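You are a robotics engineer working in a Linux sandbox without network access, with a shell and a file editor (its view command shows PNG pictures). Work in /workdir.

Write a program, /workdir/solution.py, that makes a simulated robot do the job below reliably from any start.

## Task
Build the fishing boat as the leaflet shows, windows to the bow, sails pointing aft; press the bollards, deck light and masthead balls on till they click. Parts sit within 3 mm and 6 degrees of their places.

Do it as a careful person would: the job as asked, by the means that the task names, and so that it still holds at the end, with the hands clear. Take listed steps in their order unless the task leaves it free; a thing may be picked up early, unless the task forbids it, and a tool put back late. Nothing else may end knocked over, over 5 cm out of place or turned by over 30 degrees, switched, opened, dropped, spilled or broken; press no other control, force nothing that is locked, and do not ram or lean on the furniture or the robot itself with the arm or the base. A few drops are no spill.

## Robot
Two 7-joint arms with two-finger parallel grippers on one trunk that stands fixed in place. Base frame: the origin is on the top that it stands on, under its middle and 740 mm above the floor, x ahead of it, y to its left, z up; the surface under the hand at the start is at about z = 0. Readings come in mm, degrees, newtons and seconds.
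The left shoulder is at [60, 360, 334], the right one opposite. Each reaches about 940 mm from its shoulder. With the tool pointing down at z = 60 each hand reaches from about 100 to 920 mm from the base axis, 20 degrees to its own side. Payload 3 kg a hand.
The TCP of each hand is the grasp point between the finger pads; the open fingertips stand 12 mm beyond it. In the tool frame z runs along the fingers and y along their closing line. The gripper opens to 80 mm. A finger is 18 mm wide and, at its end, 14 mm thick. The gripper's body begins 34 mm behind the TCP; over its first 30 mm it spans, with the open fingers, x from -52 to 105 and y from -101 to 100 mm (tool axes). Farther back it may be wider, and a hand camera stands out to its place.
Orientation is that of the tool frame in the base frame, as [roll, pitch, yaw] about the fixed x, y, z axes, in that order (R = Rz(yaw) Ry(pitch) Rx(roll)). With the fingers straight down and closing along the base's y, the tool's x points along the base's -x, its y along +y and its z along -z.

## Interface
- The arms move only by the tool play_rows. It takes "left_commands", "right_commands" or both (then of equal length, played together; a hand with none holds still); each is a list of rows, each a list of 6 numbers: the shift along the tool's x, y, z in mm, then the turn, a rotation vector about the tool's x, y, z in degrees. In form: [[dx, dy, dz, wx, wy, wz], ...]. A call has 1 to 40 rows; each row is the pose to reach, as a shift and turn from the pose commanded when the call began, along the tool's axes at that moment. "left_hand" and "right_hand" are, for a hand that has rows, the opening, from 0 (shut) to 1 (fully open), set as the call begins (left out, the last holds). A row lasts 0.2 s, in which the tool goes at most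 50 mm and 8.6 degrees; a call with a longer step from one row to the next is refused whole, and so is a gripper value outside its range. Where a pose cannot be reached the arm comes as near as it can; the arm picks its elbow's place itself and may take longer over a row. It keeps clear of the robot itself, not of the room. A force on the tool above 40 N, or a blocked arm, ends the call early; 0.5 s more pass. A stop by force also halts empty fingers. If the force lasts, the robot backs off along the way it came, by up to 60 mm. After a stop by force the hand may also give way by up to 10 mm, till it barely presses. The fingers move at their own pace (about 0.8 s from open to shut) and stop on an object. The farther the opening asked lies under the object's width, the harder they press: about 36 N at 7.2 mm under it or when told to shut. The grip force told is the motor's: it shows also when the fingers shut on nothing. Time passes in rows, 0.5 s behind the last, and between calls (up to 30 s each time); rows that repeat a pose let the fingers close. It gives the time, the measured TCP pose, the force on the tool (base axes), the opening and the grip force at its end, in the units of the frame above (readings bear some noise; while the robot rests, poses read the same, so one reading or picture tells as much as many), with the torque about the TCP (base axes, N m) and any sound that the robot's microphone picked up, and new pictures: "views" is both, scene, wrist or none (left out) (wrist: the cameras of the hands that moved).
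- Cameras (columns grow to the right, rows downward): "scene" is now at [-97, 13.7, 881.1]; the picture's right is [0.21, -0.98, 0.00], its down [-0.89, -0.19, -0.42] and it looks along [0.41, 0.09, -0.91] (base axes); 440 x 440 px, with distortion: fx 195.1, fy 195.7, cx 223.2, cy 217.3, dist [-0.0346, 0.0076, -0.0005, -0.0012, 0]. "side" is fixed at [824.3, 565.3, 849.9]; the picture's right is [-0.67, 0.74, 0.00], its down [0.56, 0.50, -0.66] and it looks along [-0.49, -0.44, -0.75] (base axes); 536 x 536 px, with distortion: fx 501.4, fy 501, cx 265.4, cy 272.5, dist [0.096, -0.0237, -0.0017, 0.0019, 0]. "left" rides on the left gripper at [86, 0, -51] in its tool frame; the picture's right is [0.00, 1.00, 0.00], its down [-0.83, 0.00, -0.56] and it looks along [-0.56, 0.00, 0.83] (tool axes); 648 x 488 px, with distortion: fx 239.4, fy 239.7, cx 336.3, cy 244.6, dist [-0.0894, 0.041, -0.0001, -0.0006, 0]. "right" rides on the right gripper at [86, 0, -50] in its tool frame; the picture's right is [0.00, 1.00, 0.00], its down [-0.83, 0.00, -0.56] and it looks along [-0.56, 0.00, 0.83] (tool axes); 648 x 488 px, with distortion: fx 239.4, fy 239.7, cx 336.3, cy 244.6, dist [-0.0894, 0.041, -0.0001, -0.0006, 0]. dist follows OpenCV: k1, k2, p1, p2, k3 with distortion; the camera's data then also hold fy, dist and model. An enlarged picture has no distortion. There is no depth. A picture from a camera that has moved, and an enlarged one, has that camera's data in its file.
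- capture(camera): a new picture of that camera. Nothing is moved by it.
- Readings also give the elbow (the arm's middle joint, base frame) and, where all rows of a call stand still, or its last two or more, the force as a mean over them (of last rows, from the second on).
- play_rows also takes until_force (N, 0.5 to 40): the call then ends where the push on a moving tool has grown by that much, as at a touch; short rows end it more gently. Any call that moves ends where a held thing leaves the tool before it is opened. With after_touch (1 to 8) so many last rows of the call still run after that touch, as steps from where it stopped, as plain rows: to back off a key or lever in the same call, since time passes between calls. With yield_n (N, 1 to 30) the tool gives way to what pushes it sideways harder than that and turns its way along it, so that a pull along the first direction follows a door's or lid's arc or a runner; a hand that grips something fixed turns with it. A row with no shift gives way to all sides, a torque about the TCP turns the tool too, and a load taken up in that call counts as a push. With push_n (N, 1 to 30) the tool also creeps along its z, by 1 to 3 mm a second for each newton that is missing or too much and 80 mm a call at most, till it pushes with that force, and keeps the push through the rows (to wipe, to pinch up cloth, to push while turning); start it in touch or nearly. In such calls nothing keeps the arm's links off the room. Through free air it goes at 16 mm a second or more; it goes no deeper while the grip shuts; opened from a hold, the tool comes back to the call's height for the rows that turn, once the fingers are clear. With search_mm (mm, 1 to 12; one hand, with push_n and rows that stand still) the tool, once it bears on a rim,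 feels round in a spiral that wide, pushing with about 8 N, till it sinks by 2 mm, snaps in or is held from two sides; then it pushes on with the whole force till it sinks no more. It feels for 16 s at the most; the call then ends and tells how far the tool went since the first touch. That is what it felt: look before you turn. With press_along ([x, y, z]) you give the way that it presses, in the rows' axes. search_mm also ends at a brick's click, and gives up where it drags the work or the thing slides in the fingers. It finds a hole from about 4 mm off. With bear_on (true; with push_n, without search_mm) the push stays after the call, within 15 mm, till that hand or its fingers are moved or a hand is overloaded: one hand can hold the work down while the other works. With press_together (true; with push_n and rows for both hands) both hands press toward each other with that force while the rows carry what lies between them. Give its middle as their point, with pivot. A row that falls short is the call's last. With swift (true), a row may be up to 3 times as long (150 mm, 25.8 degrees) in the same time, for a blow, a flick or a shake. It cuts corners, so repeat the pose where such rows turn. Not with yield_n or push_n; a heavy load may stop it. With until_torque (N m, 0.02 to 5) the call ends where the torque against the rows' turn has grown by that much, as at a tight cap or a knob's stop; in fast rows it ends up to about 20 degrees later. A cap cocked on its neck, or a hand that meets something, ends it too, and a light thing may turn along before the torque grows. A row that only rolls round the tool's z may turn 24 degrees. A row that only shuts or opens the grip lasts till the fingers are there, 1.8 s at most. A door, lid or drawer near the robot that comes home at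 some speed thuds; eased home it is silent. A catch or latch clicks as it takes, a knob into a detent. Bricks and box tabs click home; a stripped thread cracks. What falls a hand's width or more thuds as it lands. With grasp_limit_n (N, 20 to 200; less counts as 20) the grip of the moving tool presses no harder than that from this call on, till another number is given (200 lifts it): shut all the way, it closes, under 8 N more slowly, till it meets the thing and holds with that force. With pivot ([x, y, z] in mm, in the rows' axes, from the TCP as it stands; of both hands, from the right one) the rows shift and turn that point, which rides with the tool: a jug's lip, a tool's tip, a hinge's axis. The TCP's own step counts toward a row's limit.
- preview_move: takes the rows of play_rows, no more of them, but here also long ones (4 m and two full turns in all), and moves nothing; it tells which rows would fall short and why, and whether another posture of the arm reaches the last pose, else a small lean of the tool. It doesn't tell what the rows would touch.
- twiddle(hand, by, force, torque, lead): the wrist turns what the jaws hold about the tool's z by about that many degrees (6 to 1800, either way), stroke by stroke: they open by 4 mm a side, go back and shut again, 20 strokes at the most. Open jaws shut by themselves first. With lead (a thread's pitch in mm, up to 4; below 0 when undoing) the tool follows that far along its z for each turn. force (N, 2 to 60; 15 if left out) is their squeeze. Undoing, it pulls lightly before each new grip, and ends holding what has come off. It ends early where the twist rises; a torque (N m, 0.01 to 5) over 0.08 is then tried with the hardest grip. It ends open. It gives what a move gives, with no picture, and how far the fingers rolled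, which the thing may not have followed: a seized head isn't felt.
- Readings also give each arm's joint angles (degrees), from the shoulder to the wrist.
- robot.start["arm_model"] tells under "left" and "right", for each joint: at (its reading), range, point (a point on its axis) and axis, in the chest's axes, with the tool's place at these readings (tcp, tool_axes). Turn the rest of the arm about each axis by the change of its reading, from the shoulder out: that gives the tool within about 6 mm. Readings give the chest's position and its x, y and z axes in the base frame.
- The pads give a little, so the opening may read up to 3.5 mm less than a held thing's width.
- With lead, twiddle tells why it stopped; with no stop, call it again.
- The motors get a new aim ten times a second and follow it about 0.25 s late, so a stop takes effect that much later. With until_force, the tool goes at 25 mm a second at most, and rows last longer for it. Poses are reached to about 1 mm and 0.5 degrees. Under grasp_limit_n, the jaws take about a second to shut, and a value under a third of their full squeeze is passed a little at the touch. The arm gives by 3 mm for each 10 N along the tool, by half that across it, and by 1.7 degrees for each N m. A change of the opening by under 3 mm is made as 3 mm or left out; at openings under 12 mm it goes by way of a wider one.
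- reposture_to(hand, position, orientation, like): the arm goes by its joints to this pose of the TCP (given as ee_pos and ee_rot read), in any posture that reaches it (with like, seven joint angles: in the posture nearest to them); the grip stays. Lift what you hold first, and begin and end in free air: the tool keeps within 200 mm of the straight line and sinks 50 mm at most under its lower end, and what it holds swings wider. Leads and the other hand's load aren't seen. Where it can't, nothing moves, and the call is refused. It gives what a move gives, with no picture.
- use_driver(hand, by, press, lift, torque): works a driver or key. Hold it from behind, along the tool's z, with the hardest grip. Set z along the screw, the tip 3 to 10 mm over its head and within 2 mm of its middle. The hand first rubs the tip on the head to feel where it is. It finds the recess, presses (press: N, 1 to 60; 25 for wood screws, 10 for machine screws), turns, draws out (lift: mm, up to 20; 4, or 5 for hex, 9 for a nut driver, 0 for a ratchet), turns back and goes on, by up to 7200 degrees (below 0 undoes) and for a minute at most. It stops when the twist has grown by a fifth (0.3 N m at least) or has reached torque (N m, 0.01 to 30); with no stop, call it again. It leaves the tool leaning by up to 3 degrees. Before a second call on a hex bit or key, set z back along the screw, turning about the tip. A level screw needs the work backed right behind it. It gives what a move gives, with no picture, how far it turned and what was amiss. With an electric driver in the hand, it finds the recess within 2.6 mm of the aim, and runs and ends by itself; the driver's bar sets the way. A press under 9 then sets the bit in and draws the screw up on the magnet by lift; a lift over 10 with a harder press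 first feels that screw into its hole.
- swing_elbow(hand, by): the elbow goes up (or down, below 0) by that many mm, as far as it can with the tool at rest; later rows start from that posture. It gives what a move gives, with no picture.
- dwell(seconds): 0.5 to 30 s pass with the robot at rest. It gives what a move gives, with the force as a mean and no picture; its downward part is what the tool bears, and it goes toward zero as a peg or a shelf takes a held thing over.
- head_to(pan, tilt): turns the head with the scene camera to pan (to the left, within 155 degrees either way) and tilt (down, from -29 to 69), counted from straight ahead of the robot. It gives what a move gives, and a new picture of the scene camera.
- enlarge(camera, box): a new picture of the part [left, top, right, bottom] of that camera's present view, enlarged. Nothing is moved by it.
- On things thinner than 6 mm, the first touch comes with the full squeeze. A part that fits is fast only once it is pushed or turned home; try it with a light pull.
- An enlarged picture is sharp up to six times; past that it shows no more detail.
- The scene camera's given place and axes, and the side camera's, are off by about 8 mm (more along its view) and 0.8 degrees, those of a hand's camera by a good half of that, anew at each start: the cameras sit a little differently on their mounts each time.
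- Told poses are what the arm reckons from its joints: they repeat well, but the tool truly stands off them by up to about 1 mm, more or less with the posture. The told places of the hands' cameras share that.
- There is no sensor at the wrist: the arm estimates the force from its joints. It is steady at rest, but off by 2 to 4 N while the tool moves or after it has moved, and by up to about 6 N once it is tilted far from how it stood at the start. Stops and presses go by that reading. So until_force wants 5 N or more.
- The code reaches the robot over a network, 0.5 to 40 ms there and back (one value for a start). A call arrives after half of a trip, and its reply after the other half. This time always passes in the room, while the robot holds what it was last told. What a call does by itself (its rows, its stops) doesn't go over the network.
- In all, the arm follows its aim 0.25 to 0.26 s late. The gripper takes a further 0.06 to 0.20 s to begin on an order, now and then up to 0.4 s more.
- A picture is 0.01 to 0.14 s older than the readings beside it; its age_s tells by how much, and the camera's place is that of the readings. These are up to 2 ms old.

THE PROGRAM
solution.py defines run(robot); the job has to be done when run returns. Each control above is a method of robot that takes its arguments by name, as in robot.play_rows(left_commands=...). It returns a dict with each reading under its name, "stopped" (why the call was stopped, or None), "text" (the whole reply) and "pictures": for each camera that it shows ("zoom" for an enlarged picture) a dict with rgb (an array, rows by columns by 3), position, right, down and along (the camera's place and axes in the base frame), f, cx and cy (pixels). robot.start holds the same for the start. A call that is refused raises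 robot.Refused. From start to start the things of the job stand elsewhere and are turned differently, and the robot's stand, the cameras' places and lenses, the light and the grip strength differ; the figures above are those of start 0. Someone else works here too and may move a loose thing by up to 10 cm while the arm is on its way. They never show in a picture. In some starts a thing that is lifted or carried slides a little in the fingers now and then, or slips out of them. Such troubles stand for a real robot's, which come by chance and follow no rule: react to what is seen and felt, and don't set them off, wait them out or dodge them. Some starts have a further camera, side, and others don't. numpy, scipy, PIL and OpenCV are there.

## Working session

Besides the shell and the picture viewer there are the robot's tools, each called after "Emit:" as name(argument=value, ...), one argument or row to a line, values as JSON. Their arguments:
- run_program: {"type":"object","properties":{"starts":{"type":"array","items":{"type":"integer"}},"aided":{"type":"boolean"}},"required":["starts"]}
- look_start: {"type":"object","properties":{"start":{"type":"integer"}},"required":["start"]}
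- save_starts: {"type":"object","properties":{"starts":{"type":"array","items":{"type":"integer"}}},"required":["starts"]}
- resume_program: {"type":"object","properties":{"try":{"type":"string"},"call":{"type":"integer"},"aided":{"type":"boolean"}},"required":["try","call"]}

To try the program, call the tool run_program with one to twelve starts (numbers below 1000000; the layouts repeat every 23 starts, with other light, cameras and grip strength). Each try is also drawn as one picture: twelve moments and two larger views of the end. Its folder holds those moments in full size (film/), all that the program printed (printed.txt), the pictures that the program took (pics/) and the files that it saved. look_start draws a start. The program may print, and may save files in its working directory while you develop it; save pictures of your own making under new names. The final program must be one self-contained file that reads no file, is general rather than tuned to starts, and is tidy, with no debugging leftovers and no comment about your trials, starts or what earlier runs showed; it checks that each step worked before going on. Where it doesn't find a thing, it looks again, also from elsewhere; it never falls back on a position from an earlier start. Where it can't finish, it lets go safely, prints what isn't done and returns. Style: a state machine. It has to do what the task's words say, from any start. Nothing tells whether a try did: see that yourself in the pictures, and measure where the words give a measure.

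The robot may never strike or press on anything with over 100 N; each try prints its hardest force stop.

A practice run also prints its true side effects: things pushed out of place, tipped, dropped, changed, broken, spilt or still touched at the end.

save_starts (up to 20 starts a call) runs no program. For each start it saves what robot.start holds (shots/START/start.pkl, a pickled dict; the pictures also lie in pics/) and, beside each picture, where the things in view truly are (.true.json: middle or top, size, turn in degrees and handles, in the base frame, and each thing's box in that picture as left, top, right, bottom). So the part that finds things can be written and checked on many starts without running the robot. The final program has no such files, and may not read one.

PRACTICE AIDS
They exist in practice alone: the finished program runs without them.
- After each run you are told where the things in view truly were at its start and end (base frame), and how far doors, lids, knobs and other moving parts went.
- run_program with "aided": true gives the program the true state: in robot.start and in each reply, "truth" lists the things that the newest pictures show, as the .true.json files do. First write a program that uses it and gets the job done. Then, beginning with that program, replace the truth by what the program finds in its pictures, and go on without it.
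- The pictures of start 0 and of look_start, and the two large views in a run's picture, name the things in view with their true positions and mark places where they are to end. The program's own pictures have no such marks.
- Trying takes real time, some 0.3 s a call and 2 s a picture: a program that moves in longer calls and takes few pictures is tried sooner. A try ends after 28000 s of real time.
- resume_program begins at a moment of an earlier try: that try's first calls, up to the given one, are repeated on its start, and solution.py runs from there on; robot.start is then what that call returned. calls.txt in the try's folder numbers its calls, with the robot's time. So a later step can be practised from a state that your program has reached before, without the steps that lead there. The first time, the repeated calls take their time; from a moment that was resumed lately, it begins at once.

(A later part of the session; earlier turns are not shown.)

```bash
cd /workdir && cat src/i_scout.py
```

```text
# ---------------------------------------------------------------- finding things

ON_TABLE = (3, 3, 0, 0, 0, 4)       # how freely a fit may move a thing that rests on the table


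@dataclass
class Sighting:
    """A pose found in a picture, with how well the colours (cover) and the edges (share) agree."""

    kind: Kind
    pose: np.ndarray
    cover: float
    share: float

    @property
    def score(self):
        return self.cover + self.share

    @property
    def credible(self):
        return self.cover > 0.4 and self.share > 0.3 and self.score > 0.95


def settle(view, kind, matches, tries=3):
    """Fits the edges for the best few colour matches that differ in their turn; the best Sighting."""
    sightings, taken = [], []
    for cover, pose in matches:
        if cover < max(0.25, matches[0][0] - 0.2) or len(taken) == tries:
            break
        if all(np.linalg.norm(spin_of(inverse(other) @ pose)) > 25 for other in taken):
            taken.append(pose)
            upright_round = not kind.period and lean_of(pose) % 180 < 1
            spread = np.multiply(ON_TABLE, [1, 1, 1, 1, 1, not upright_round])
            pose, share = refine([view], kind.shape, pose, spread, about=kind.shape.middle)
            sightings.append(Sighting(kind, pose, cover, share))
    return max(sightings, key=lambda sighting: sighting.score, default=Sighting(kind, matches[0][1], 0.0, 0.0))


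def ringed(view, sighting):
    """How much of what the picture shows close round a sighting is bare table."""
    shape, middle = sighting.kind.shape, carry(sighting.pose, sighting.kind.shape.middle)
    rim = view.ground(view.project(carry(sighting.pose, shape.corners)), middle[2]) - middle
    ways = circle(1, 0, count=48)
    ring = middle + ways * ((rim @ ways.T).max(0)[:, None] + 3)
    ring = ring[view.shows(ring, view.screens, 3)]
    return (view.sample(view.mask("table"), ring).sum() + 1) / (len(ring) + 2)


def coverage(views, kind, pose):
    """How much of what the pictures would show of a part in that pose has its colours."""
    points, coloured = carry(pose, kind.shape.surface(2.5)), []
    for view in views:
        coloured += list(view.sample(view.mask(*kind.colours), points[view.shows(points, view.screens, 0.5)]))
    return sum(coloured) / (len(coloured) + 5)


def examine(view, kind, point, reach, tumbled=False):
    """The best Sighting of a part of that kind whose middle is seen about where the point is."""
    best, pixel = None, view.project(point)
    for rest, period in kind.rests if tumbled else kind.rests[:1 + kind.topples]:
        at = view.ground(pixel, carry(rest, kind.shape.middle)[2]) * [1, 1, 0]
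        poses = [frame(at, yaw) @ rest for yaw in np.arange(0, period or 1, 6)]
        sighting = settle(view, kind, sweep(view, kind.shape, kind.colours, poses, reach), 4)
        if best is None or sighting.score > best.score + 0.12:
            best = sighting
        if best.score > 1.7:
            break
    return best


class Scout:
    """Keeps the world up to date from the cameras' pictures."""

    def __init__(self, robot, world):
        self.robot, self.world = robot, world
        self.axes = np.arange(-100.0, 900, 10), np.arange(-850.0, 850, 10)
        self.cells = grid(*self.axes, [0.0])
        self.seen = np.zeros(len(self.cells), bool)     # cells of the table that a camera has had in free view
        self.bare = np.zeros(len(self.cells), bool)     # those that showed the table's own colour
        self.searched = np.zeros(len(self.cells), bool)     # those that a hand's camera has seen from near by
        self.strangers = []                             # spots that were looked at closely and are no part
        self.tumbled = set()                            # the kinds of parts that may lie any way up
        self.head_correction = np.eye(4)

    def balanced(self, view, green=TABLE_GREEN):
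        """Balances a wide picture by the table in it."""
        some = self.cells[::7][self.world.on_table(self.cells[::7], 80)]
        some = some[view.shows(some, self.world.screens(), 10)]
        return view.balance(np.median(view.sample(view.rgb, some), 0) if len(some) > 25 else green)

    def head_view(self, picture):
        view = View(picture, self.head_correction)
        view.robot = [self.world.beads(arm) for arm in self.world.arms]
        return self.balanced(view)

    def head_zoom(self):
        """The table as the head sees it, enlarged."""
        whole = View(self.robot.start["pictures"]["scene"])
        (near, right), (far, left) = self.world.table
        pixels = whole.project(grid([near + 100, far], [right - 40, left + 40], [0.0]))
        size = whole.size * min(1, np.max(np.ptp(pixels, axis=0) / whole.size))
        corner = np.clip((pixels.min(0) + pixels.max(0) - size) / 2, 0, whole.size - size)
        box = np.r_[corner, corner + size].round().astype(int).tolist()
        return self.head_view(self.robot.enlarge(camera="scene", box=box)["pictures"]["zoom"])

    def measure_table(self, view, reach):
        """Moves the table's far, left and right edges to where its colour ends, if that shows in the picture."""
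        table, screens = self.world.table, self.world.screens()
        for corner, axis in ((1, 0), (1, 1), (0, 1)):
            across = table[corner, axis] + (2 * corner - 1) * span(reach, 2)
            along = np.arange(table[0, 1 - axis] + 100, table[1, 1 - axis] - 30, 15)
            points = grid(along, across, [0.0])[:, [1 - axis, axis, 2]].reshape(len(along), -1, 3)
            green = view.sample(view.mask("table"), points) & view.frames(points, 3)
            green = ndimage.binary_opening(green, np.ones((1, 10)))
            last = len(across) - 1 - green[:, ::-1].argmax(1)
            lines = np.flatnonzero(last < len(across) - 5)
            lines = lines[view.shows(points[lines, last[lines] + 4], screens, 6)]
            ends = across[last[lines]]
            alike = np.abs(ends[:, None] - ends) < 7
            if len(ends) and alike.sum(1).max() >= 7:
                table[corner, axis] = np.median(ends[alike[alike.sum(1).argmax()]])

    def find_furniture(self, view):
        """Finds the hull, the leaflet and the rack anywhere on the table; tells whether all three were there."""
        world = self.world
        middle = np.r_[world.table.mean(0), 0]
        for thing, yaws in ((world.hull, span(177, 6)), (world.leaflet, span(40, 4)), (world.rack, span(177, 6))):
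            known = [other for other in (world.hull, world.leaflet) if other.pose is not None and other is not thing]
            view.screens = [(other.shape, other.pose) for other in known]
            at = middle
            for reach in (500, 40):
                matches = sweep(view, thing.shape, thing.kind.colours, [frame(at, yaw) for yaw in yaws], reach)
                at = matches[0][1][:3, 3]
            sighting = settle(view, thing.kind, matches)
            if not sighting.credible:
                return False
            thing.put(sighting.pose)
        world.rack.put(max((world.rack.pose @ frame(yaw=yaw) for yaw in (0, 180)), key=self.rack_likeness(view)))
        return True

    def rack_likeness(self, view):
        """A measure of how well the rack, with what it holds, agrees with the picture in a given pose."""
        riders = self.world.riders(self.world.rack)

        def likeness(pose):
            on_rack = [np.eye(4), *(rider.local for rider in riders[1:])]
            return fit([(view, rider.shape) for rider in riders],
                       lambda x: [inverse(view.pose) @ pose @ nudge(x) @ local for local in on_rack],
                       (3, 3, 1e-3, 1e-3, 1e-3, 2), (3, 2))[1]

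        return likeness

    def realign(self, view, hull):
        """Takes the hull's pose as a hand's camera has measured it, and corrects the head's findings by that."""
        error = (hull[:3, 3] - self.world.hull.pose[:3, 3]) * [1, 1, 0]
        view.pose = shifted(view.pose, error)
        self.head_correction = inverse(view.told) @ view.pose
        self.world.hull.put(hull)
        self.world.table += error[:2]
        for thing in (self.world.rack, self.world.leaflet):
            thing.put(shifted(thing.pose, error))

    def track(self, view, thing):
        """Measures one of the large things anew. None: too little of it is in view; else whether it was there."""
        view.screens = self.world.screens([thing])
        points = carry(thing.pose, Sight(view, thing.shape, inverse(view.pose) @ thing.pose).points)
        if len(points) < 100 or np.sqrt(np.linalg.eigvalsh(np.cov(points[:, :2].T))[0]) < 18:
            return None
        before = refine([view], thing.shape, thing.pose, np.zeros(6), (2,))[1]
        pose = search(view, thing.shape, [thing.pose @ frame(yaw=yaw) for yaw in span(2, 1)],
                      grid(span(14, 2), span(14, 2), [0.0]))
        pose, share = refine([view], thing.shape, pose, ON_TABLE, (4, 3, 2))
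        evidence = share * len(points)
        if share > max(0.45, before + 0.1) and (evidence > 0.8 * thing.evidence or (share > 0.65 and evidence > 250)):
            thing.put(pose)
            thing.evidence = evidence
        thing.evidence = max(thing.evidence, before * len(points))
        return max(share, before) > 0.3

    def note_bare(self, view):
        """Notes which cells the picture shows bare; returns those that it shows from well above."""
        rays = self.cells - view.eye
        shown = np.flatnonzero(np.linalg.norm(rays[:, :2], axis=1) < -1.2 * rays[:, 2])
        shown = shown[view.shows(self.cells[shown], self.world.screens(self.world.clutter), 6)]
        self.seen[shown] = True
        self.bare[shown] |= view.sample(view.mask("table"), self.cells[shown])
        return shown

    def next_target(self, hints):
        """The point of the table that is most worth a look, or None once all of it has been searched.

        hints: (point, how far round it a missing part may well be).
        """
        world = self.world
        left = np.flatnonzero(~self.searched & world.on_table(self.cells, 20) & (self.cells[:, 0] > 0))
        left = left[~screened(4000 * UP, self.cells[left], world.screens(), 8)]
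        if not len(left):
            return None
        worth = np.zeros(len(self.cells))
        for point, reach in hints:
            worth[left] += reach ** -2 / (1 + (np.linalg.norm(self.cells[left] - point * [1, 1, 0], axis=1) / reach) ** 4)
        worth *= np.where(self.bare, 1, 5)
        worth = ndimage.gaussian_filter(worth.reshape(len(self.axes[0]), -1), 7).ravel()
        target = self.cells[left[worth[left].argmax()]]
        self.searched |= np.linalg.norm(self.cells - target, axis=1) < 45
        return target

    def start_over(self):
        """Forgets where it has looked."""
        self.searched[:] = False
        self.strangers = []

    def map_clutter(self):
        """Takes what covers the table and is nothing known for an obstacle, and trusts the rest to be free."""
        world = self.world
        covered = np.flatnonzero(self.seen & ~self.bare & world.on_table(self.cells, 15))
        covered = covered[~screened(4000 * UP, self.cells[covered], world.screens(world.clutter), 22)]
        image = np.isin(np.arange(len(self.cells)), covered).reshape(len(self.axes[0]), -1)
        labels, count = ndimage.label(ndimage.binary_opening(image, np.ones((3, 3))))
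        world.clutter = []
        for label in range(1, count + 1):
            points = (self.cells[labels.ravel() == label, None, :2] + grid([-8, 8], [-8, 8])).reshape(-1, 2)
            outline = cv2.convexHull(points.astype(np.float32))[:, 0]
            world.clutter.append(fixture([prism(outline, 0, min(110.0, 1.5 * np.ptp(points, axis=0).max()))]))
        world.unknown = 0.0

    def loose(self, hand=None):
        """The parts that are not on the rack, on the boat or in that hand."""
        return [part for part in self.world.parts.values()
                if part.parent is None and (hand is None or part is not hand.load)]

    def forget_moved(self, view, hand):
        """Forgets the place of a loose part where the picture shows the bare table instead."""
        for part in self.loose(hand):
            if part.pose is not None and np.linalg.norm(part.pose[:3, 3] - view.eye) < 450:
                points = carry(part.pose, (part.shape.corners + part.shape.middle) / 2)
                shown = view.shows(points, self.world.screens([part]), 3)
                if shown.mean() > 0.7 and view.sample(view.mask("table"), points[shown]).mean() > 0.8:
                    part.local = None

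    def spots(self, view):
        """Patches of a part's size that are neither table nor anything known, the largest first: (point, radius)."""
        foreign = ~view.mask("table")[::2, ::2]
        where = np.argwhere(foreign)
        points = view.ground(2.0 * where[:, ::-1])
        rays = points - view.eye
        asked = (np.linalg.norm(rays[:, :2], axis=1) < -1.6 * rays[:, 2]) & self.world.on_table(points, 8)
        asked[asked] = view.shows(points[asked], self.world.screens(), 3.5)
        foreign[tuple(where.T)] = asked
        labels, count = ndimage.label(ndimage.binary_dilation(foreign))
        found = []
        for label in range(1, count + 1):
            pixels = 2.0 * np.argwhere(foreign & (labels == label))[:, ::-1]
            points = view.ground(pixels, 12.0)
            point = (points.min(0) + points.max(0)) / 2
            pixel = 2 * (point - view.eye) @ view.pose[:3, 2] / view.focal[0]
            breadth = pixel + 4 * np.sqrt(abs(np.linalg.eigvalsh(np.cov(points[:, :2].T, bias=True))[0]))
            radius = np.linalg.norm(points - point, axis=1).max()
            if len(points) * pixel ** 2 > 45 and breadth > 7 and radius < 95 and view.within(pixels, 6).all():
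                found.append((point, radius))
        return sorted(found, key=lambda spot: -spot[1])

    def identify(self, hand, point, radius):
        """Looks closely at a spot, and notes the part that lies there; tells whether there was one."""
        view = hand.look(point, max(1.2 * radius + 12, 32))
        view.screens = self.world.screens([*self.loose(hand), *self.world.clutter])
        around = point + grid(span(radius + 2, 1), span(radius + 2, 1), [0.0])
        around = around[view.shows(around, self.world.screens(self.world.clutter))]
        sightings = [examine(view, kind, point, 6 + max(0.4 * kind.shape.radius, radius - 0.7 * kind.shape.radius),
                             kind in self.tumbled)
                     for kind in dict.fromkeys(part.kind for part in self.loose(hand))
                     if view.sample(view.mask(kind.colours[0]), around).sum() > 25]
        best = max(sightings, key=lambda sighting: sighting.score, default=None)
        if best is None or not best.credible or ringed(view, best) < 0.6:
            return False

        def doubt(part):
            """It is the part known to lie there, else a missing one, else the nearest, which has been moved."""
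            return 12 if part.pose is None else gap(part.pose, best.pose)

        part = min((part for part in self.loose(hand) if part.kind is best.kind), key=doubt)
        if doubt(part) < 140:
            part.put(best.pose)
        return doubt(part) < 140

    def wide(self, hand):
        view = self.balanced(hand.look(), hand.green)
        hand.green = view.green
        return view

    def scan(self, hand, view=None):
        """Takes in what a hand's camera shows; tells whether the hull and the rack still stand where they stood."""
        world = self.world
        view = view or self.wide(hand)
        steady = [self.track(view, thing) for thing in (world.hull, world.rack, world.leaflet)]
        if False in steady[:2]:
            return False
        self.measure_table(view, 40)
        self.forget_moved(view, hand)
        tried = list(self.strangers)
        spots = self.spots(view)
        while spots:
            point, radius = spots.pop(0)
            if all(np.linalg.norm(point - other) + abs(radius - size) > 8 + size / 4 for other, size in tried):
                tried.append((point, radius))
                if not self.identify(hand, point, radius):
                    self.strangers.append((point, radius))
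                elif radius > 20:
                    spots = self.spots(view)
        shown = self.note_bare(view)
        self.searched[shown] |= self.bare[shown]
        return True

    def close_view(self, hand, part, margin=8.0):
        """An enlarged picture of a part, with everything else as screens."""
        view = hand.look(carry(part.pose, part.shape.middle), 0.85 * part.shape.radius + margin)
        view.screens = self.world.screens([part, *self.world.clutter])
        return view

    def find_again(self, hand, part):
        """Measures a part from close by; returns the view, or None, forgetting its place, if it isn't there."""
        view = self.close_view(hand, part, 16)
        if part.parent is None:
            sighting = examine(view, part.kind, carry(part.pose, part.shape.middle), 12, part.kind in self.tumbled)
            pose, found = sighting.pose, sighting.credible
        else:
            turns_ = [part.pose @ frame(yaw=yaw) for yaw in span(24 if part.kind.period else 0, 3)]
            pose = search(view, part.shape, turns_, grid(span(4, 0.5), span(4, 0.5), [0.0]))
            pose, share = refine([view], part.shape, pose, (1, 1, 0.3, 1, 1, 3 if part.kind.period else 0))
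            found = share > 0.35
        if not found:
            part.local = part.parent = None
            return None
        part.put(pose, part.parent)
        return view

    @staticmethod
    def triangulate(views, part, pose):
        """A part's pose, height included, from views at several distances; and the share of edges that agree."""
        turn = 3 if part.kind.period or lean_of(pose) > 45 else 0
        lean = 0.05 if part.parent is None else 1.0
        pose, _ = refine(views, part.shape, pose, (1.5, 1.5, 1, lean, lean, turn), (8, 5, 3, 2, 2), part.shape.middle)
        return pose, refine(views[-1:], part.shape, pose, (0.7, 0.7, 0.7, 0, 0, 0), (8, 4, 2))[1]

    @staticmethod
    def measure_grip(hand, view):
        """Fits the held part to a picture, since it may have slid or swung between the pads."""
        kind, pads = hand.load.kind, view.tool @ PAD_MIDDLE
        view.screens = []
        before = inverse(hand.grip @ PAD_MIDDLE)
        lever = max(0.4, kind.shape.radius / 45)
        swings = span(20, 1 / lever)
        slides = grid(span(8, 0.5), [0], span(8, 0.5))
        odds = 1 / (1 + 0.04 * np.hypot(np.linalg.norm(slides, axis=1), lever * swings[:, None]))
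        poses = [pads @ frame(rotation=spin([0, swing, 0])) @ before for swing in swings]
        held = inverse(pads) @ search(view, kind.shape, poses, slides @ pads[:3, :3].T, odds)
        x, share = fit([(view, kind.shape)], lambda y: [inverse(view.pose) @ pads @ nudge(y) @ held],
                       (0.4, 0.5, 0.3, 0.5, 1, (0.01, 2, 0.5)[len(kind.widths) if kind.period else 0]), (6, 4, 3, 2, 2))
        hand.grip = inverse(PAD_MIDDLE @ nudge(x) @ held)
        hand.stand(view.tool)
        return six_of(nudge(x) @ held @ inverse(before)), share

    def measure_seat(self, hand, step, wide):
        """The pose in which the held part will sit, from the hull or from the part that is to carry it."""
        world, part = self.world, hand.load
        top = carry(world.hull.pose, np.add(step.seat, step.slide * UP))
        middle = carry(part.pose, part.shape.middle)
        view = hand.look((top + middle) / 2, np.linalg.norm(top - middle) / 2 + 0.7 * part.shape.radius + 10)
        self.measure_grip(hand, view)
        wide.screens = view.screens = world.screens([world.hull])
        hull, _ = refine([wide], HULL.shape, world.hull.pose, (2, 2, 1, 0.1, 0.1, 1), (3, 2, 2), step.seat)
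        hull, _ = refine([view], HULL.shape, hull, (0.3, 0.3, 0, 0, 0, 0), (4, 3, 2))
        world.hull.put(hull)
        if step.on is None:
            return hull @ frame(step.seat)
        below = next(other for other in STEPS if other.name == step.on)
        carrier = world.parts[below]
        wide.screens = view.screens = world.screens([carrier])
        spread = (0.5, 0.5, 0.3, 0.1, 0.1, 2) if carrier.kind.period else (0.2, 0.2, 0.1, 0.7, 0.7, 0)
        carrier.put(refine([wide, view], carrier.shape, carrier.pose, spread)[0], world.hull)
        return carrier.pose @ frame(np.subtract(step.seat, below.seat))

    def measure_fitted(self, views, step):
        """Fits a part on the boat to the pictures: in its seat, unless it clearly stands proud or turned."""
        part, kind = self.world.parts[step], step.kind
        seat = aligned(kind, self.world.hull.pose @ frame(step.seat), part.pose)
        yaws, heights = span(180 if kind.period == 360 else 0, 3), np.arange(0, min(step.slide, 25) + 2, 0.5)
        odds = 1 / (1 + np.hypot(0.01 * heights, np.minimum(0.004 * np.abs(yaws), 0.05)[:, None]))
        sightings = []
        for pose in seat, search(views[-1], kind.shape, [seat @ frame(yaw=yaw) for yaw in yaws],
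                                 np.outer(heights, UP), odds):
            pose, _ = refine(views, kind.shape, pose, (0.4, 0.4, 0.5, 0.4, 0.4, 2 if kind.period else 0))
            share = np.mean([refine([view], kind.shape, pose, (0.4, 0.4, 0.2, 0, 0, 0), (4, 2))[1] for view in views])
            sightings.append(Sighting(kind, pose, coverage(views, kind, pose), share))
        best = sightings[sightings[1].score > sightings[0].score + 0.15]
        part.put(best.pose, self.world.hull)
        return best


def calibrate(hand, hull, hull_views, finger_views):
    """Finds how the hand's camera truly sits, from pictures of the hull and of the open fingers.

    Returns the hull's pose, or None if the pictures don't agree.
    """
    seen = []
    for view in hull_views:
        matches = sweep(view, HULL.shape, HULL.colours, [hull @ frame(yaw=yaw) for yaw in span(6, 2)], 40)
        pose = search(view, HULL.shape, [matches[0][1] @ frame(yaw=yaw) for yaw in span(2, 1)],
                      grid(span(10, 2), span(10, 2), span(8, 4)))
        seen.append(inverse(view.pose) @ refine([view], HULL.shape, pose, (5, 5, 5, 1, 1, 2))[0])
    start = hull_views[0].pose @ seen[0]
    start = frame(start[:3, 3] * [1, 1, 0], yaw_of(start))

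    def hulls(x):
        return [inverse(view.told @ nudge(x)) @ start @ nudge(x[6:]) for view in hull_views]

    def fingers(x):
        return [inverse(hand.mount @ nudge(x)) @ frame(x[12:15]) @ pose for pose in finger_poses(80 + x[15])]

    def misses(x):
        corners = HULL.shape.corners[::25]
        return np.concatenate([x / spread, *((carry(a, corners) - carry(b, corners)).ravel() for a, b in zip(hulls(x), seen))])

    spread = np.array([6, 6, 6, 1, 1, 1, 10, 10, 0.7, 0.1, 0.1, 3, 0.35, 0.35, 0.35, 0.4])
    x = least_squares(misses, np.zeros(len(spread)), loss="soft_l1").x
    for view in finger_views:
        view.robot = []
    pairs = [(view, HULL.shape) for view in hull_views] + [(view, FINGER) for view in finger_views for _ in range(2)]
    x, share = fit(pairs, lambda y: hulls(y) + fingers(y) * len(finger_views), spread, (6, 5, 4, 3, 2, 2), x)
    if share < 0.4:
        return None
    hand.correction, hand.mount = nudge(x), frame(-x[12:15]) @ hand.mount
    pose = start @ nudge(x[6:])
    return frame(pose[:3, 3] * [1, 1, 0], yaw_of(pose))
```

```bash
cd /workdir && cat src/j_builder.py
```

```text
# ---------------------------------------------------------------- the job

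MID_LOOK = 35.0         # an empty hand takes a second look this high over its grip
LAST_LOOK = 3.0         # a held part gets a last look this high over its peg
GENTLE_PRESS, FIRM_PRESS = 15.0, 29.0       # N: against rubbing, and more than any part needs to click
FEELERS = np.r_[np.zeros((1, 3)), circle(1.6, 0, count=6)]      # where to feel for a peg, round its measured place
TOLERANCES = (2.5, 4.0)     # how proud (mm) and how turned (degrees) a fitted part may look
ATTEMPTS = 40           # how often one step may look round, plan or recover


class State(enum.Enum):
    LOOK_ROUND = enum.auto()
    CALIBRATE = enum.auto()
    SEARCH = enum.auto()
    PLAN = enum.auto()
    APPROACH = enum.auto()
    TAKE = enum.auto()
    CARRY = enum.auto()
    SET_ASIDE = enum.auto()
    AIM = enum.auto()
    SET_ON = enum.auto()
    PRESS = enum.auto()
    LIFT_OFF = enum.auto()
    LET_GO = enum.auto()
    PUSH_HOME = enum.auto()
    CHECK = enum.auto()
    RECOVER = enum.auto()
    GIVE_UP = enum.auto()
    FINISH = enum.auto()
    DONE = enum.auto()


class Builder:
    """The state machine. Each state is a method that returns the next state."""

    def __init__(self, robot):
        self.world = World(robot.start)
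        self.hands = {arm: Hand(robot, self.world, arm) for arm in self.world.arms}
        self.planner = Planner(self.world)
        self.scout = Scout(robot, self.world)
        self.scout.measure_table(self.scout.head_view(robot.start["pictures"]["scene"]), 250)
        self.uncalibrated = list(self.hands.values())
        self.todo = list(STEPS)
        self.cramped = None         # the steps whose parts have to be set aside ahead of their turn
        self.attempts = 0           # at the present step
        self.feelers = []           # the offsets that are left to try for its peg
        self.unchecked = False      # its part has been let go on the boat
        self.pushes = 0             # how often the fingertips have pressed on it since
        self.trouble = None         # the latest thing that went wrong
        self.hints = []             # where lost parts may well be: (point, how far round it)
        self.overview = None        # the head's picture of the table
        self.transfer = None        # the plan for the part in work
        self.hand = None            # the hand that carries it out
        self.views = []             # close views of the part before it is gripped
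        self.seat = None            # where the part is to end, as last measured

    def run(self, state=State.LOOK_ROUND):
        while state is not State.DONE:
            if state in (State.LOOK_ROUND, State.PLAN, State.RECOVER):
                self.attempts += 1
                state = state if self.attempts <= ATTEMPTS else State.GIVE_UP
            try:
                state = getattr(self, state.name.lower())()
            except Trouble as trouble:
                self.trouble, state = trouble, State.RECOVER

    @property
    def step(self):
        return self.todo[0]

    @property
    def part(self):
        return self.transfer.part

    def park(self, hand, posture=None):
        for rest in self.planner.rests(hand.arm) if posture is None else [posture]:
            if self.world.arm_room(hand.arm, rest, hand.arm.spheres, [hand.load])[0] > -LEEWAY:
                return hand.travel(rest)
        raise Blocked(f"no place to park the {hand.name} arm")

    def go(self, reach, idle):
        """Parks the other arm and travels to the reach, which is not tried again if that fails."""
        try:
            self.park(self.hands[self.world.other(reach.arm)], idle)
            self.hands[reach.arm].travel(reach.posture)
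        except Blocked:
            self.world.refused[reach.arm].append(reach.posture)
            raise
        return self.hands[reach.arm]

    def go_best(self, find_reach, hands=None):
        """Sends the hand with the cheapest reach there; returns that hand, or None if neither has a reach."""
        options = []
        for hand in hands or [hand for hand in self.hands.values() if not hand.load]:
            for idle in self.planner.idles(hand.arm):
                reach = find_reach(hand.arm, idle)
                if reach:
                    options.append((reach.cost + self.planner.parking(hand.arm, idle), reach, idle))
                    break
        return self.go(*min(options, key=lambda option: option[0])[1:]) if options else None

    def go_and_look(self, point, distance, hands=None, **how):
        return self.go_best(lambda arm, idle: self.planner.viewpoint(arm, point, distance, idle=idle, **how), hands)

    def look_round(self):
        """With the arms out of the way, the head finds the hull, the rack and the leaflet."""
        for hand in self.hands.values():
            self.park(hand)
        self.overview = self.scout.head_zoom()
        if not self.scout.find_furniture(self.overview):
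            raise Trouble("the hull, the rack or the leaflet is not to be seen")
        self.scout.measure_table(self.overview, 250)
        self.world.unknown = min(self.world.unknown, 110.0)
        return State.CALIBRATE if self.uncalibrated else State.SEARCH

    def calibrate(self):
        """One hand learns how its camera sits, from three views of the hull."""
        hand, hull = self.uncalibrated[0], self.world.hull.pose
        middle = carry(hull, DECK * UP)
        hull_views, finger_views = [], []
        for side in ((-1, 0), (0.4, -hand.arm.side), (0.4, hand.arm.side)):
            if self.go_and_look(middle, 240, [hand], slants=(20, 10), side=side, skip=[self.world.hull]):
                hull_views.append(self.scout.wide(hand))
                finger_views.append(hand.look(hand.pose[:3, 3], 62))
        hull = calibrate(hand, hull, hull_views, finger_views) if len(hull_views) > 1 else None
        if hull is None:
            raise Trouble(f"the {hand.name} camera's pictures of the hull don't agree")
        if len(self.uncalibrated) == len(self.hands):
            self.scout.realign(self.overview, hull)
        self.uncalibrated.remove(hand)
        self.scout.scan(hand)
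        if self.uncalibrated:
            return State.CALIBRATE
        self.scout.note_bare(self.overview)
        return State.SEARCH

    def search(self):
        """Looks at one more piece of the table, till every part has been found."""
        if all(part.pose is not None for part in self.world.parts.values()):
            if self.world.unknown:
                self.scout.map_clutter()
            self.hints = []
            return State.PLAN
        spots = [(point, 25.0) for point, radius in self.scout.spots(self.overview) if radius < 65 and not self.hints]
        target = self.scout.next_target([*self.hints, *spots, (self.world.hull.pose[:3, 3], 300.0)])
        if target is None:
            self.scout.start_over()
            raise Trouble("a part is nowhere to be seen")
        hand = self.go_and_look(target, 350)
        if hand and not self.scout.scan(hand):
            return State.LOOK_ROUND
        return State.SEARCH

    def miss(self, part, point, reach):
        """Notes that a part has to be looked for round a point."""
        part.local = part.parent = None
        self.hints.append((point, reach))
        self.scout.start_over()
        return State.SEARCH

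    def next_transfer(self):
        """What brings the job on: saving a part from being boxed in, the step itself, or making the step possible."""
        planner, part, bare = self.planner, self.world.parts[self.step], self.scout.cells[self.scout.bare]
        if self.cramped is None:
            self.cramped = [step for step in self.todo[1:] if planner.boxed_in(self.todo, step, bare)]
        for step in self.cramped:
            transfer = step in self.todo and planner.staging(self.todo, step, bare)
            if transfer:
                self.cramped.remove(step)
                return transfer
        transfer = planner.transfer(part, planner.seats(self.step))
        for step in sorted(self.todo, key=lambda step: gap(self.world.parts[step].pose, part.pose)):
            if not transfer and not step.racked and gap(self.world.parts[step].pose, part.pose) < 150:
                transfer = planner.staging(self.todo, step, bare)
        return transfer

    def plan(self):
        if not self.todo:
            return State.FINISH
        if self.hand and self.hand.load:
            self.transfer.place = None
            return State.CARRY
        if self.unchecked:
            return State.CHECK
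        self.transfer = self.next_transfer()
        if not self.transfer:
            self.world.forget_refusals()
            self.attempts += ATTEMPTS // 4
            raise Trouble(f"no way to bring the {self.step.name} to its place")
        self.hand = self.hands[self.transfer.pick.arm]
        return State.APPROACH

    def approach(self):
        """Goes to where the part is expected, and makes sure that it still lies there."""
        hand, part, transfer, hold = self.hand, self.part, self.transfer, self.transfer.hold
        planned = transfer.pick.pose @ inverse(hold["stance"])
        self.go(transfer.pick, transfer.idle)
        hand.release(hold["opening"])
        if not self.scout.scan(hand):
            return State.LOOK_ROUND
        if part.pose is not None and gap(part.pose, planned) > 15:
            return State.SEARCH
        view = part.pose is not None and self.scout.find_again(hand, part)
        if not view:
            return self.miss(part, planned[:3, 3], 100.0)
        found = aligned(part.kind, part.pose, planned)
        room = self.planner.hand_room((found @ hold["stance"])[None], APPROACH, hold["opening"], [part])[0]
        if gap(found, planned) > 6 or angle(found, planned) > 8 or room <= -LEEWAY:
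            return State.SEARCH
        part.put(found, part.parent)
        self.views = [view]
        return State.TAKE

    def take(self):
        """Comes down round the part in two stages, measuring it at each, then grips and lifts it."""
        hand, part, hold = self.hand, self.part, self.transfer.hold
        pose, parent, top = part.pose, part.parent, hand.pose[2, 3]
        hand.dive()
        for height, pace in ((MID_LOOK, 12), (0.0, 5)):
            if not hand.glide(shifted(pose @ hold["stance"], height * UP), pace, until_force=10):
                self.world.refused[hand.arm].append(self.transfer.pick.posture)
                raise Blocked("the fingers didn't get round the part")
            self.views.append(self.scout.close_view(hand, part))
            pose, share = self.scout.triangulate(self.views, part, pose)
            if share < 0.25:
                raise Trouble("the part is not where it was")
        if not hand.grasp(part, pose, hold):
            hand.release(hold["opening"])
            raise Trouble("the grip missed the part")
        if not hand.withdraw(**({"until_force": 14} if parent else {})):
            hand.way_out = top
            hand.glide(pose @ hand.grip, 5, until_force=10)
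            hand.let_go(hold["opening"], pose, parent)
            raise Blocked("the part didn't come free")
        return State.CARRY

    def replan_place(self, choices):
        """Finds a new way to put the part down, as it now sits in the fingers."""
        transfer = self.transfer
        transfer.hold["grip"] = self.hand.grip
        idles = [transfer.idle, *self.planner.idles(self.hand.arm)]
        for targets, idle, drop in itertools.product(choices, idles, (0, 2, 4)):
            place = self.planner.placing(self.hand.arm, self.part, transfer.hold, targets.raised(drop), idle)
            if place:
                transfer.targets, transfer.place, transfer.idle = targets.raised(drop), place, idle
                return
        self.world.forget_refusals()
        raise Trouble("no way to put the part down")

    def free_spots(self):
        return self.planner.free_spots(self.part, self.scout.cells[self.scout.bare])

    def carry(self):
        """Brings the held part over its target, and measures both."""
        hand, transfer = self.hand, self.transfer
        if transfer.place is None:
            self.replan_place([self.planner.seats(self.step), self.free_spots()][transfer.targets.aside:])
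        self.go(transfer.place, transfer.idle)
        wide = self.scout.wide(hand)
        if self.scout.track(wide, self.world.hull) is False:
            return State.LOOK_ROUND
        self.scout.measure_grip(hand, self.scout.close_view(hand, self.part))
        if self.has_slid():
            return State.PLAN
        if transfer.targets.aside:
            return State.SET_ASIDE
        self.seat = self.scout.measure_seat(hand, self.step, wide)
        self.feelers = list(FEELERS)
        hand.dive()
        return State.AIM

    def has_slid(self):
        """Whether the part sits so differently in the fingers that the plan no longer holds."""
        transfer, grip, index = self.transfer, self.hand.grip, self.transfer.place.index
        room = self.planner.hand_room(transfer.targets.poses[[index]] @ grip, transfer.targets.heights[index],
                                      transfer.hold["width"] + RELEASE_PLAY, [self.part])[0]
        return room <= -LEEWAY or gap(transfer.hold["grip"], grip) > 6 or angle(transfer.hold["grip"], grip) > 7

    def set_aside(self):
        """Lowers the part on to the table, to take it anew from there."""
        hand, part, transfer = self.hand, self.part, self.transfer
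        rest = transfer.targets.poses[transfer.place.index]
        hand.dive()
        hand.glide(shifted(rest, 7 * UP) @ hand.grip, 5, until_force=8)
        hand.glide(shifted(rest, -1 * UP) @ hand.grip, 1.5, until_force=6)
        if gap(part.pose, rest) > 6:
            raise Trouble("something lies where the part was to be set down")
        hand.let_go(transfer.hold["width"] + RELEASE_PLAY, rest)
        self.scout.tumbled.add(part.kind)
        return State.PLAN

    def seated_tool(self, height):
        """The tool's pose with the held part that high over its seat."""
        return shifted(aligned(self.part.kind, self.seat, self.part.pose), height * UP) @ self.hand.grip

    def height(self):
        """How high the held part is over its seat."""
        return self.part.pose[2, 3] - self.seat[2, 3]

    def last_height(self):
        """How high over its seat the held part is to be let go."""
        target = self.transfer.targets.poses[self.transfer.place.index]
        return max(target[2, 3] - self.seat[2, 3], 0) + 0.6

    def aim(self):
        """Brings the held part close over its peg, looking again at how it sits in the fingers."""
        hand, feeler = self.hand, self.feelers.pop(0)
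        for _ in range(3):
            if not hand.glide(shifted(self.seated_tool(self.step.slide + LAST_LOOK), feeler), 8, until_force=14):
                self.world.refused[hand.arm].append(self.transfer.place.posture)
                raise Blocked(f"something is in the way over the {self.step.name}'s place")
            self.scout.measure_grip(hand, self.scout.close_view(hand, self.part))
            if self.has_slid():
                hand.withdraw()
                return State.PLAN
            if gap(hand.pose, shifted(self.seated_tool(self.height()), feeler)) < 0.7:
                break
        hand.tare()
        return State.PRESS if self.step.kind.clicks else State.SET_ON

    def sink(self, height, pace):
        """Goes straight down till the held part is that high over its seat, or meets something."""
        self.hand.glide(shifted(self.hand.pose, (height - self.height()) * UP), pace, until_force=7)

    def lower(self, height, pace):
        """Brings the held part down to that height, pressing gently where it rubs; tells whether it got there."""
        for _ in range(4):
            self.sink(height, pace)
            stop = self.height()
            if stop > height + 1:
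                self.hand.press(GENTLE_PRESS, min(stop - height, 5))
            if self.height() < height + 1 or self.height() > stop - 3:
                break
        return self.height() < height + 2.5

    def set_on(self):
        """Slides the part down its peg, slowly at first."""
        end = self.last_height()
        if self.lower(max(self.step.slide - 4.5, end), 1.5) and (self.lower(end, 4) or self.height() < end + 10):
            return State.LET_GO
        return State.LIFT_OFF

    def press(self):
        """Presses the held part on, as far as the grip can bear."""
        hand = self.hand
        self.sink(self.last_height() + 1, 1.5)
        hand.press(FIRM_PRESS, self.height() + 1.2)
        if not hand.clicked:
            self.scout.measure_grip(hand, self.scout.close_view(hand, self.part))
        return State.LET_GO if hand.clicked or self.height() < self.step.slide - 4 else State.LIFT_OFF

    def lift_off(self):
        """The part has met the rim of its peg: lifts it, to try a little to the side."""
        if not self.feelers:
            raise Trouble(f"the {self.step.name} doesn't go on")
        self.hand.glide(shifted(self.hand.pose, (self.step.slide + 2 * LAST_LOOK - self.height()) * UP), 4)
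        return State.AIM

    def let_go(self):
        seat = aligned(self.part.kind, self.seat, self.world.hull.pose)
        self.unchecked, self.pushes = True, 0
        self.hand.let_go(self.transfer.hold["width"] + RELEASE_PLAY, seat, self.world.hull)
        return State.CHECK

    def push_home(self):
        """Presses the part on with the shut fingertips."""
        self.pushes += 1
        hand = self.go_best(lambda arm, idle: self.planner.prod(arm, self.part, idle))
        if hand:
            self.hand = hand
            hand.release(0)
            self.scout.track(self.scout.wide(hand), self.world.hull)
            hand.dive()
            way = carry(self.part.pose, (self.part.shape.high[2] + 5) * UP) - carry(hand.pose, FINGERTIP * UP)
            hand.glide(shifted(hand.pose, way), 5, until_force=7)
            hand.tare()
            hand.clicked = False
            hand.press(FIRM_PRESS if self.step.kind.clicks else GENTLE_PRESS, 15)
            hand.withdraw()
        return State.CHECK

    def faults(self, step):
        """How far a step's part stands proud of its seat, and by how much it is turned."""
        local = self.world.parts[step].local
        return local[2, 3] - step.seat[2], abs(wrap(yaw_of(local), step.kind.period)) if step.kind.period else 0

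    def look_from_abeam(self, part, distance):
        """Takes a free hand to where its camera sees a part on the boat from the side; returns the view, or None."""
        hull = self.world.hull.pose
        side = hull[:2, 1] * np.sign(part.local[1, 3].round(-1) or -hull[:2, 1] @ hull[:2, 3])
        hand = self.go_and_look(carry(part.pose, part.shape.middle), distance, slants=(40, 30, 50, 20), side=side,
                                skip=[part])
        if hand:
            self.scout.track(self.scout.wide(hand), self.world.hull)
            return self.scout.close_view(hand, part, 14)
        return None

    def check(self):
        """Looks whether the part sits in its place; from a second side where the first picture leaves doubt."""
        step, part = self.step, self.part
        views = [self.scout.close_view(self.hand, part, 14)]
        sighting = self.scout.measure_fitted(views, step)
        if not sighting.credible or max(np.subtract(self.faults(step), TOLERANCES)) > 0:
            view = self.look_from_abeam(part, 200)
            sighting = self.scout.measure_fitted([*views, view], step) if view else sighting
        proud, turned = np.greater(self.faults(step), TOLERANCES)
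        if sighting.cover < 0.3 and sighting.share < 0.4:
            self.unchecked = False
            return self.miss(part, part.pose[:3, 3], 150.0)
        if self.pushes < 2 * proud or (step.kind.clicks and not self.hand.clicked and not self.pushes):
            return State.PUSH_HOME
        self.unchecked = False
        if not turned and self.faults(step)[0] < 5:
            part.local = frame(step.seat, yaw_of(part.local))
            self.todo.pop(0)
            self.attempts = 0
            self.world.forget_refusals()
        return State.PLAN

    def free_hands(self):
        """Gets the hands into free air, noting a part that has slipped out."""
        if isinstance(self.trouble, Slipped) and self.trouble.hand.load:
            hand = self.trouble.hand
            self.scout.tumbled.add(hand.load.kind)
            self.miss(hand.load, hand.pose[:3, 3], 80.0)
            hand.load = None
        for hand in self.hands.values():
            hand.withdraw()

    def recover(self):
        """Picks the job up from what is known."""
        self.free_hands()
        return State.LOOK_ROUND if self.uncalibrated else State.SEARCH

    def give_up(self):
        """Puts down what is held: on a free spot if it can, else on what lies under the hand."""
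        hand = self.hand
        with contextlib.suppress(Trouble):
            self.free_hands()
            if hand and hand.load:
                self.replan_place([self.free_spots()])
                self.go(self.transfer.place, self.transfer.idle)
                self.set_aside()
        with contextlib.suppress(Trouble):
            if hand and hand.load:
                hand.dive()
                hand.glide(shifted(hand.pose, -hand.pose[2, 3] * UP), 12, until_force=8)
                hand.let_go(hand.opening + RELEASE_PLAY, hand.load.pose)
        print(f"Not done: {', '.join(step.name for step in self.todo)} ({self.trouble}).")
        return State.FINISH

    def finish(self):
        for hand in self.hands.values():
            with contextlib.suppress(Trouble):
                self.park(hand)
        return State.DONE


def run(robot):
    Builder(robot).run()
```

```bash
cd /workdir && cat src/f_world.py
```

```text
# ---------------------------------------------------------------- what stands in the arms' way

TRAVEL_ROOM = 20.0                                      # kept free round a travelling arm
LEVERS = np.array([11, 11, 8, 9, 4, 4, 1.8])            # about how many mm a degree of each joint moves the hand


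@dataclass(eq=False)
class Thing:
    """Something in the scene. `local` is its pose on its parent, or None while its place is unknown."""

    kind: Kind
    local: np.ndarray = None
    parent: "Thing" = None
    evidence: float = 0.0       # how many edge points bore out its pose

    @property
    def shape(self):
        return self.kind.shape

    @property
    def pose(self):
        if self.parent is None or self.local is None:
            return self.local
        return None if self.parent.pose is None else self.parent.pose @ self.local

    def put(self, pose, parent=None):
        self.local, self.parent = pose if parent is None else inverse(parent.pose) @ pose, parent


def fixture(solids, pose=np.eye(4)):
    return Thing(Kind(Shape(plain=solids, grain=5)), pose)


def separation(a, a_radii, b, b_radii):
    """The least gaps (n) between two sets of spheres whose centres are (n, i, 3) and (n or 1, j, 3)."""
    squares = np.sum(a ** 2, -1)[:, :, None] + np.sum(b ** 2, -1)[:, None] - 2 * a @ b.transpose(0, 2, 1)
    return (np.sqrt(np.maximum(squares, 0)) - a_radii[:, None] - b_radii).min((1, 2))


class World:
    """The robot, the room and the things on the table, as far as they are known."""

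    def __init__(self, start):
        self.arms = [Arm(name, start) for name in ("right", "left")]
        self.postures, self.openings = {}, {}
        self.trails = {arm: [] for arm in self.arms}     # postures that each arm has lately passed through
        self.refused = {arm: [] for arm in self.arms}    # postures that have proved to be of no use
        head = np.asarray(start["pictures"]["scene"]["position"], float)
        post = np.linspace(circle(22, 100, count=12), circle(40, head[2], head[0], head[1], count=12), 4)
        base = [lathe([(74, 0), (70, 70), (58, 140)]), block(165, 194, 0, 20, -72), block(150, 150, 0, 85, -55)]
        self.fixtures = [*(fixture(base, frame(arm.shoulder * [1, 1, 0])) for arm in self.arms),
                         fixture([lathe([(53, 0), (53, 36), (36, 86)]), block(168, 58, 85, 103, -11), post[:3]])]
        self.columns = [(0, 0, 8, 600), *((*arm.shoulder[:2], 70, 240) for arm in self.arms)]    # x, y, radius, top
        self.head = fixture([post[2:], block(160, 160, head[2] - 80, head[2] + 80, head[0], head[1])])
        self.hull, self.rack, self.leaflet = Thing(HULL), Thing(RACK), Thing(LEAFLET)
        self.parts = {step: Thing(step.kind, frame(step.racked), self.rack) if step.racked else Thing(step.kind)
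                      for step in STEPS}
        self.clutter = []
        self.table = np.array([[-100.0, -600.0], [750.0, 600.0]])    # its near right and far left corners
        self.unknown = 230.0                                         # things not yet seen may stand this high

    def things(self, skip=()):
        every = [self.head, *self.fixtures, *self.clutter, self.hull, self.rack, self.leaflet, *self.parts.values()]
        return [thing for thing in every if thing not in skip and thing.pose is not None]

    def riders(self, thing):
        """The thing and all that it carries."""
        return [thing, *(rider for part in self.parts.values() if part.parent is thing for rider in self.riders(part))]

    def other(self, arm):
        return self.arms[1 - self.arms.index(arm)]

    def on_table(self, points, inset=0.0):
        return np.all((points[..., :2] > self.table[0] + inset) & (points[..., :2] < self.table[1] - inset), -1)

    def screens(self, skip=()):
        """The things as (shape, pose)."""
        return [(thing.shape, thing.pose) for thing in self.things([self.head, *skip])]

    @contextlib.contextmanager
    def supposing(self, places):
        """For a while, has the parts stand elsewhere: places is {part: (pose, parent)}."""
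        before = {part: (part.local, part.parent) for part in places}
        for part, place in places.items():
            part.put(*place)
        try:
            yield
        finally:
            for part in places:
                part.local, part.parent = before[part]

    def beads(self, arm, with_hand=True):
        """An arm as it stands, as a screen."""
        spheres = arm.spheres[(arm.spheres["jaw"] == 0) & (with_hand | (arm.spheres["link"] < TOOL - 1))]
        return Beads(arm.centres(self.postures[arm], spheres)[0], spheres["radius"]), np.eye(4)

    def clearance(self, points, reach, skip=()):
        """The distance from each point to the nearest thing, up to the reach."""
        found = np.array(np.broadcast_to(reach, len(points)), float)
        around = (points - found[:, None]).T.copy(), (points + found[:, None]).T.copy()
        lowest, highest = around[0].min(1, initial=np.inf), around[1].max(1, initial=-np.inf)
        for thing in self.things(skip):
            pose = thing.pose
            middle, half = carry(pose, thing.shape.middle), np.abs(pose[:3, :3]) @ (thing.shape.high - thing.shape.middle)
            if np.all((lowest < middle + half) & (highest > middle - half)):
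                near = np.all((around[0] < (middle + half)[:, None]) & (around[1] > (middle - half)[:, None]), 0)
                found[near] = np.minimum(found[near], thing.shape.distance(carry(inverse(pose), points[near])))
        return found

    def room(self, centres, spheres, skip=(), enough=TRAVEL_ROOM):
        """The least gap that each set of spheres has to spare, up to `enough`; below 0 it is too near to something."""
        need = spheres["radius"] + spheres["room"]
        x, y, z = np.moveaxis(centres, -1, 0)
        reach = np.tile(need + enough, len(centres))
        free = self.clearance(centres.reshape(-1, 3), reach, skip).reshape(z.shape)
        room = np.min([free, z - self.unknown, self.table[1, 0] - x, self.table[1, 1] - y], 0) - need
        for column_x, column_y, radius, top in self.columns:
            aside = np.maximum(np.sqrt((x - column_x) ** 2 + (y - column_y) ** 2) - radius, 0)
            apart = np.sqrt(aside ** 2 + np.maximum(z - top, 0) ** 2)
            room = np.minimum(room, apart - spheres["radius"] - spheres["berth"])
        return room.min(1, initial=enough)

    def arm_room(self, arm, q, spheres, skip=(), idle=None):
        """The room that the spheres have in each posture, the other arm as it stands or in the posture `idle`."""
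        link, radii, shy = spheres["link"], spheres["radius"], spheres["radius"] + spheres["berth"]
        centres = arm.centres(q, spheres)
        other = self.other(arm)
        beside = other.centres(self.postures[other] if idle is None else idle, other.bulk)
        big = (radii > 6) | (spheres["room"] == 0)
        room = np.minimum(self.room(centres[:, link > 1], spheres[link > 1], skip),
                          separation(centres[:, big], shy[big], beside, other.bulk["radius"] + 6))
        upper, fore, hand = link < 3, link == 4, big & (link == TOOL)
        wrist = big & (link > 3) & ((link > 4) | (spheres["at"][:, 2] > -100))
        folds = np.min([(self.table[1, 1] - centres[:, link < 2, 1] - (radii + spheres["room"])[link < 2]).min(1),
                        separation(centres[:, wrist], shy[wrist], centres[:, upper], radii[upper] + 4),
                        separation(centres[:, hand], radii[hand], centres[:, fore], radii[fore] - 4)], 0)
        return np.where(folds < 0, np.minimum(folds, room), room)

    def forget_refusals(self):
        self.refused = {arm: [] for arm in self.arms}

    def untried(self, arm, q, apart):
        """Which postures lie that many degrees from all that have proved to be of no use."""
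        return np.all(np.abs(q[:, None] - np.reshape(self.refused[arm], (-1, 7))).max(2) > apart, 1)


class Router:
    """Finds an arm's way to a posture, straight in the joints from stop to stop.

    It grows a tree of postures from either end till the two meet, and makes do with less room as it goes on.
    """

    STRIDE = 22.0       # mm between the postures that are checked

    def __init__(self, world, arm, goal, spheres, skip=()):
        self.world, self.arm, self.spheres, self.skip = world, arm, spheres, skip
        self.ends = np.array([world.postures[arm], goal])
        self.tools = np.array([arm.tool(q) for q in self.ends])
        self.end_room = world.arm_room(arm, self.ends, spheres, skip)
        self.trees = [[[q]] for q in self.ends]     # for each end, the ways that lead away from it
        self.patience = 1.0                         # falls to 0, where the arm barely gets through
        self.random = np.random.default_rng(0)

    def passable(self, q):
        """Which postures have the room that the arm should have gained since it left either end."""
        away = np.linalg.norm(self.arm.links(q)[1][:, TOOL, None] - self.tools[:, :3, 3], axis=2)
        slope, most = 0.01 + 0.14 * self.patience, 3 + (TRAVEL_ROOM - 4.5) * self.patience
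        needed = np.minimum((self.end_room - 1.5 + slope * away).min(1), most)
        return ((self.world.arm_room(self.arm, q, self.spheres, self.skip) >= needed) & (self.arm.slack(q) > 0)
                & (self.world.untried(self.arm, q, 8) | (away[:, 0] < 20)))

    def clear(self, a, b):
        line = np.linspace(a, b, 3 + int(np.abs(a - b) @ LEVERS / self.STRIDE))
        return self.passable(line[2::5]).all() and self.passable(line).all()

    def lifted(self, end):
        """Postures with the hand straight above where it is at that end."""
        found = [self.ends[end]]
        for height in np.arange(30, 250, 30):
            found.append(self.arm.follow(found[-1], shifted(self.tools[end], height * UP)[None])[0])
        return [q for q in found[2::2] if self.arm.slack(q) > 2]

    def grow(self, end, aims, strides=12):
        """Extends a tree from its nearest postures towards the aims, each as far as the way is free."""
        tree = self.trees[end]
        tips = np.array([way[-1] for way in tree])
        nearest = (np.abs(aims[:, None] - tips) @ LEVERS).argmin(1)
        lengths = np.maximum(np.abs(aims - tips[nearest]) @ LEVERS / self.STRIDE, 1)
        ways, reached = np.arange(len(aims)), tips[nearest]
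        for stride in range(1, strides + 1):
            ways = ways[lengths[ways] > stride - 1]
            if len(ways):
                q = aims[ways] + (tips[nearest] - aims)[ways] * np.maximum(1 - stride / lengths[ways, None], 0)
                free = self.passable(q)
                ways = ways[free]
                reached[ways] = q[free]
        tree += [[*tree[k], q] for k, q in zip(nearest, reached) if np.any(q != tips[k])]

    def aims(self, end, count):
        """Random postures: near a tree, near the other tree, and with the hand high in front."""
        own, other = (np.array([tree[k][-1] for k in self.random.integers(len(tree), size=count)])
                      for tree in (self.trees[end], self.trees[1 - end]))
        aims = np.where(self.random.random(own.shape) < self.random.random((count, 1)), other, own)
        aims[::3, :4] = 0, -10, 0, 90
        aims += self.random.normal(0, 30, aims.shape) * (self.random.random(aims.shape) < 0.5)
        return np.clip(aims, self.arm.low + 4, self.arm.high - 4)

    def shortened(self, stops):
        route, at = [], 0
        while at < len(stops) - 1:
            at = next((k for k in range(len(stops) - 1, at + 1, -1) if self.clear(stops[at], stops[k])), at + 1)
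            route.append(stops[at])
        return route

    def find(self):
        """The stops after the present posture, or None."""
        failed = set()
        for attempt in range(45):
            self.patience = min(max(1.3 - attempt / 12, 0), 1)
            for end in (0, 1) if attempt else ():
                trail = self.world.trails[self.arm] * (1 - end)
                first = np.reshape(self.lifted(end) + trail, (-1, 7))
                self.grow(end, *((first, 40) if attempt == 1 else (self.aims(end, 30),)))
            a, b = (np.array([way[-1] for way in tree]) for tree in self.trees)
            apart = np.abs(a[:, None] - b) @ LEVERS
            for i, j in failed:
                apart[i, j] = np.inf
            for _ in range(min(apart.size - len(failed), 10)):
                i, j = np.unravel_index(apart.argmin(), apart.shape)
                if self.clear(a[i], b[j]):
                    return self.shortened(self.trees[0][i] + self.trees[1][j][::-1])
                failed.add((i, j))
                apart[i, j] = np.inf
                apart[i] *= 1.3
                apart[:, j] *= 1.3
        return None
```

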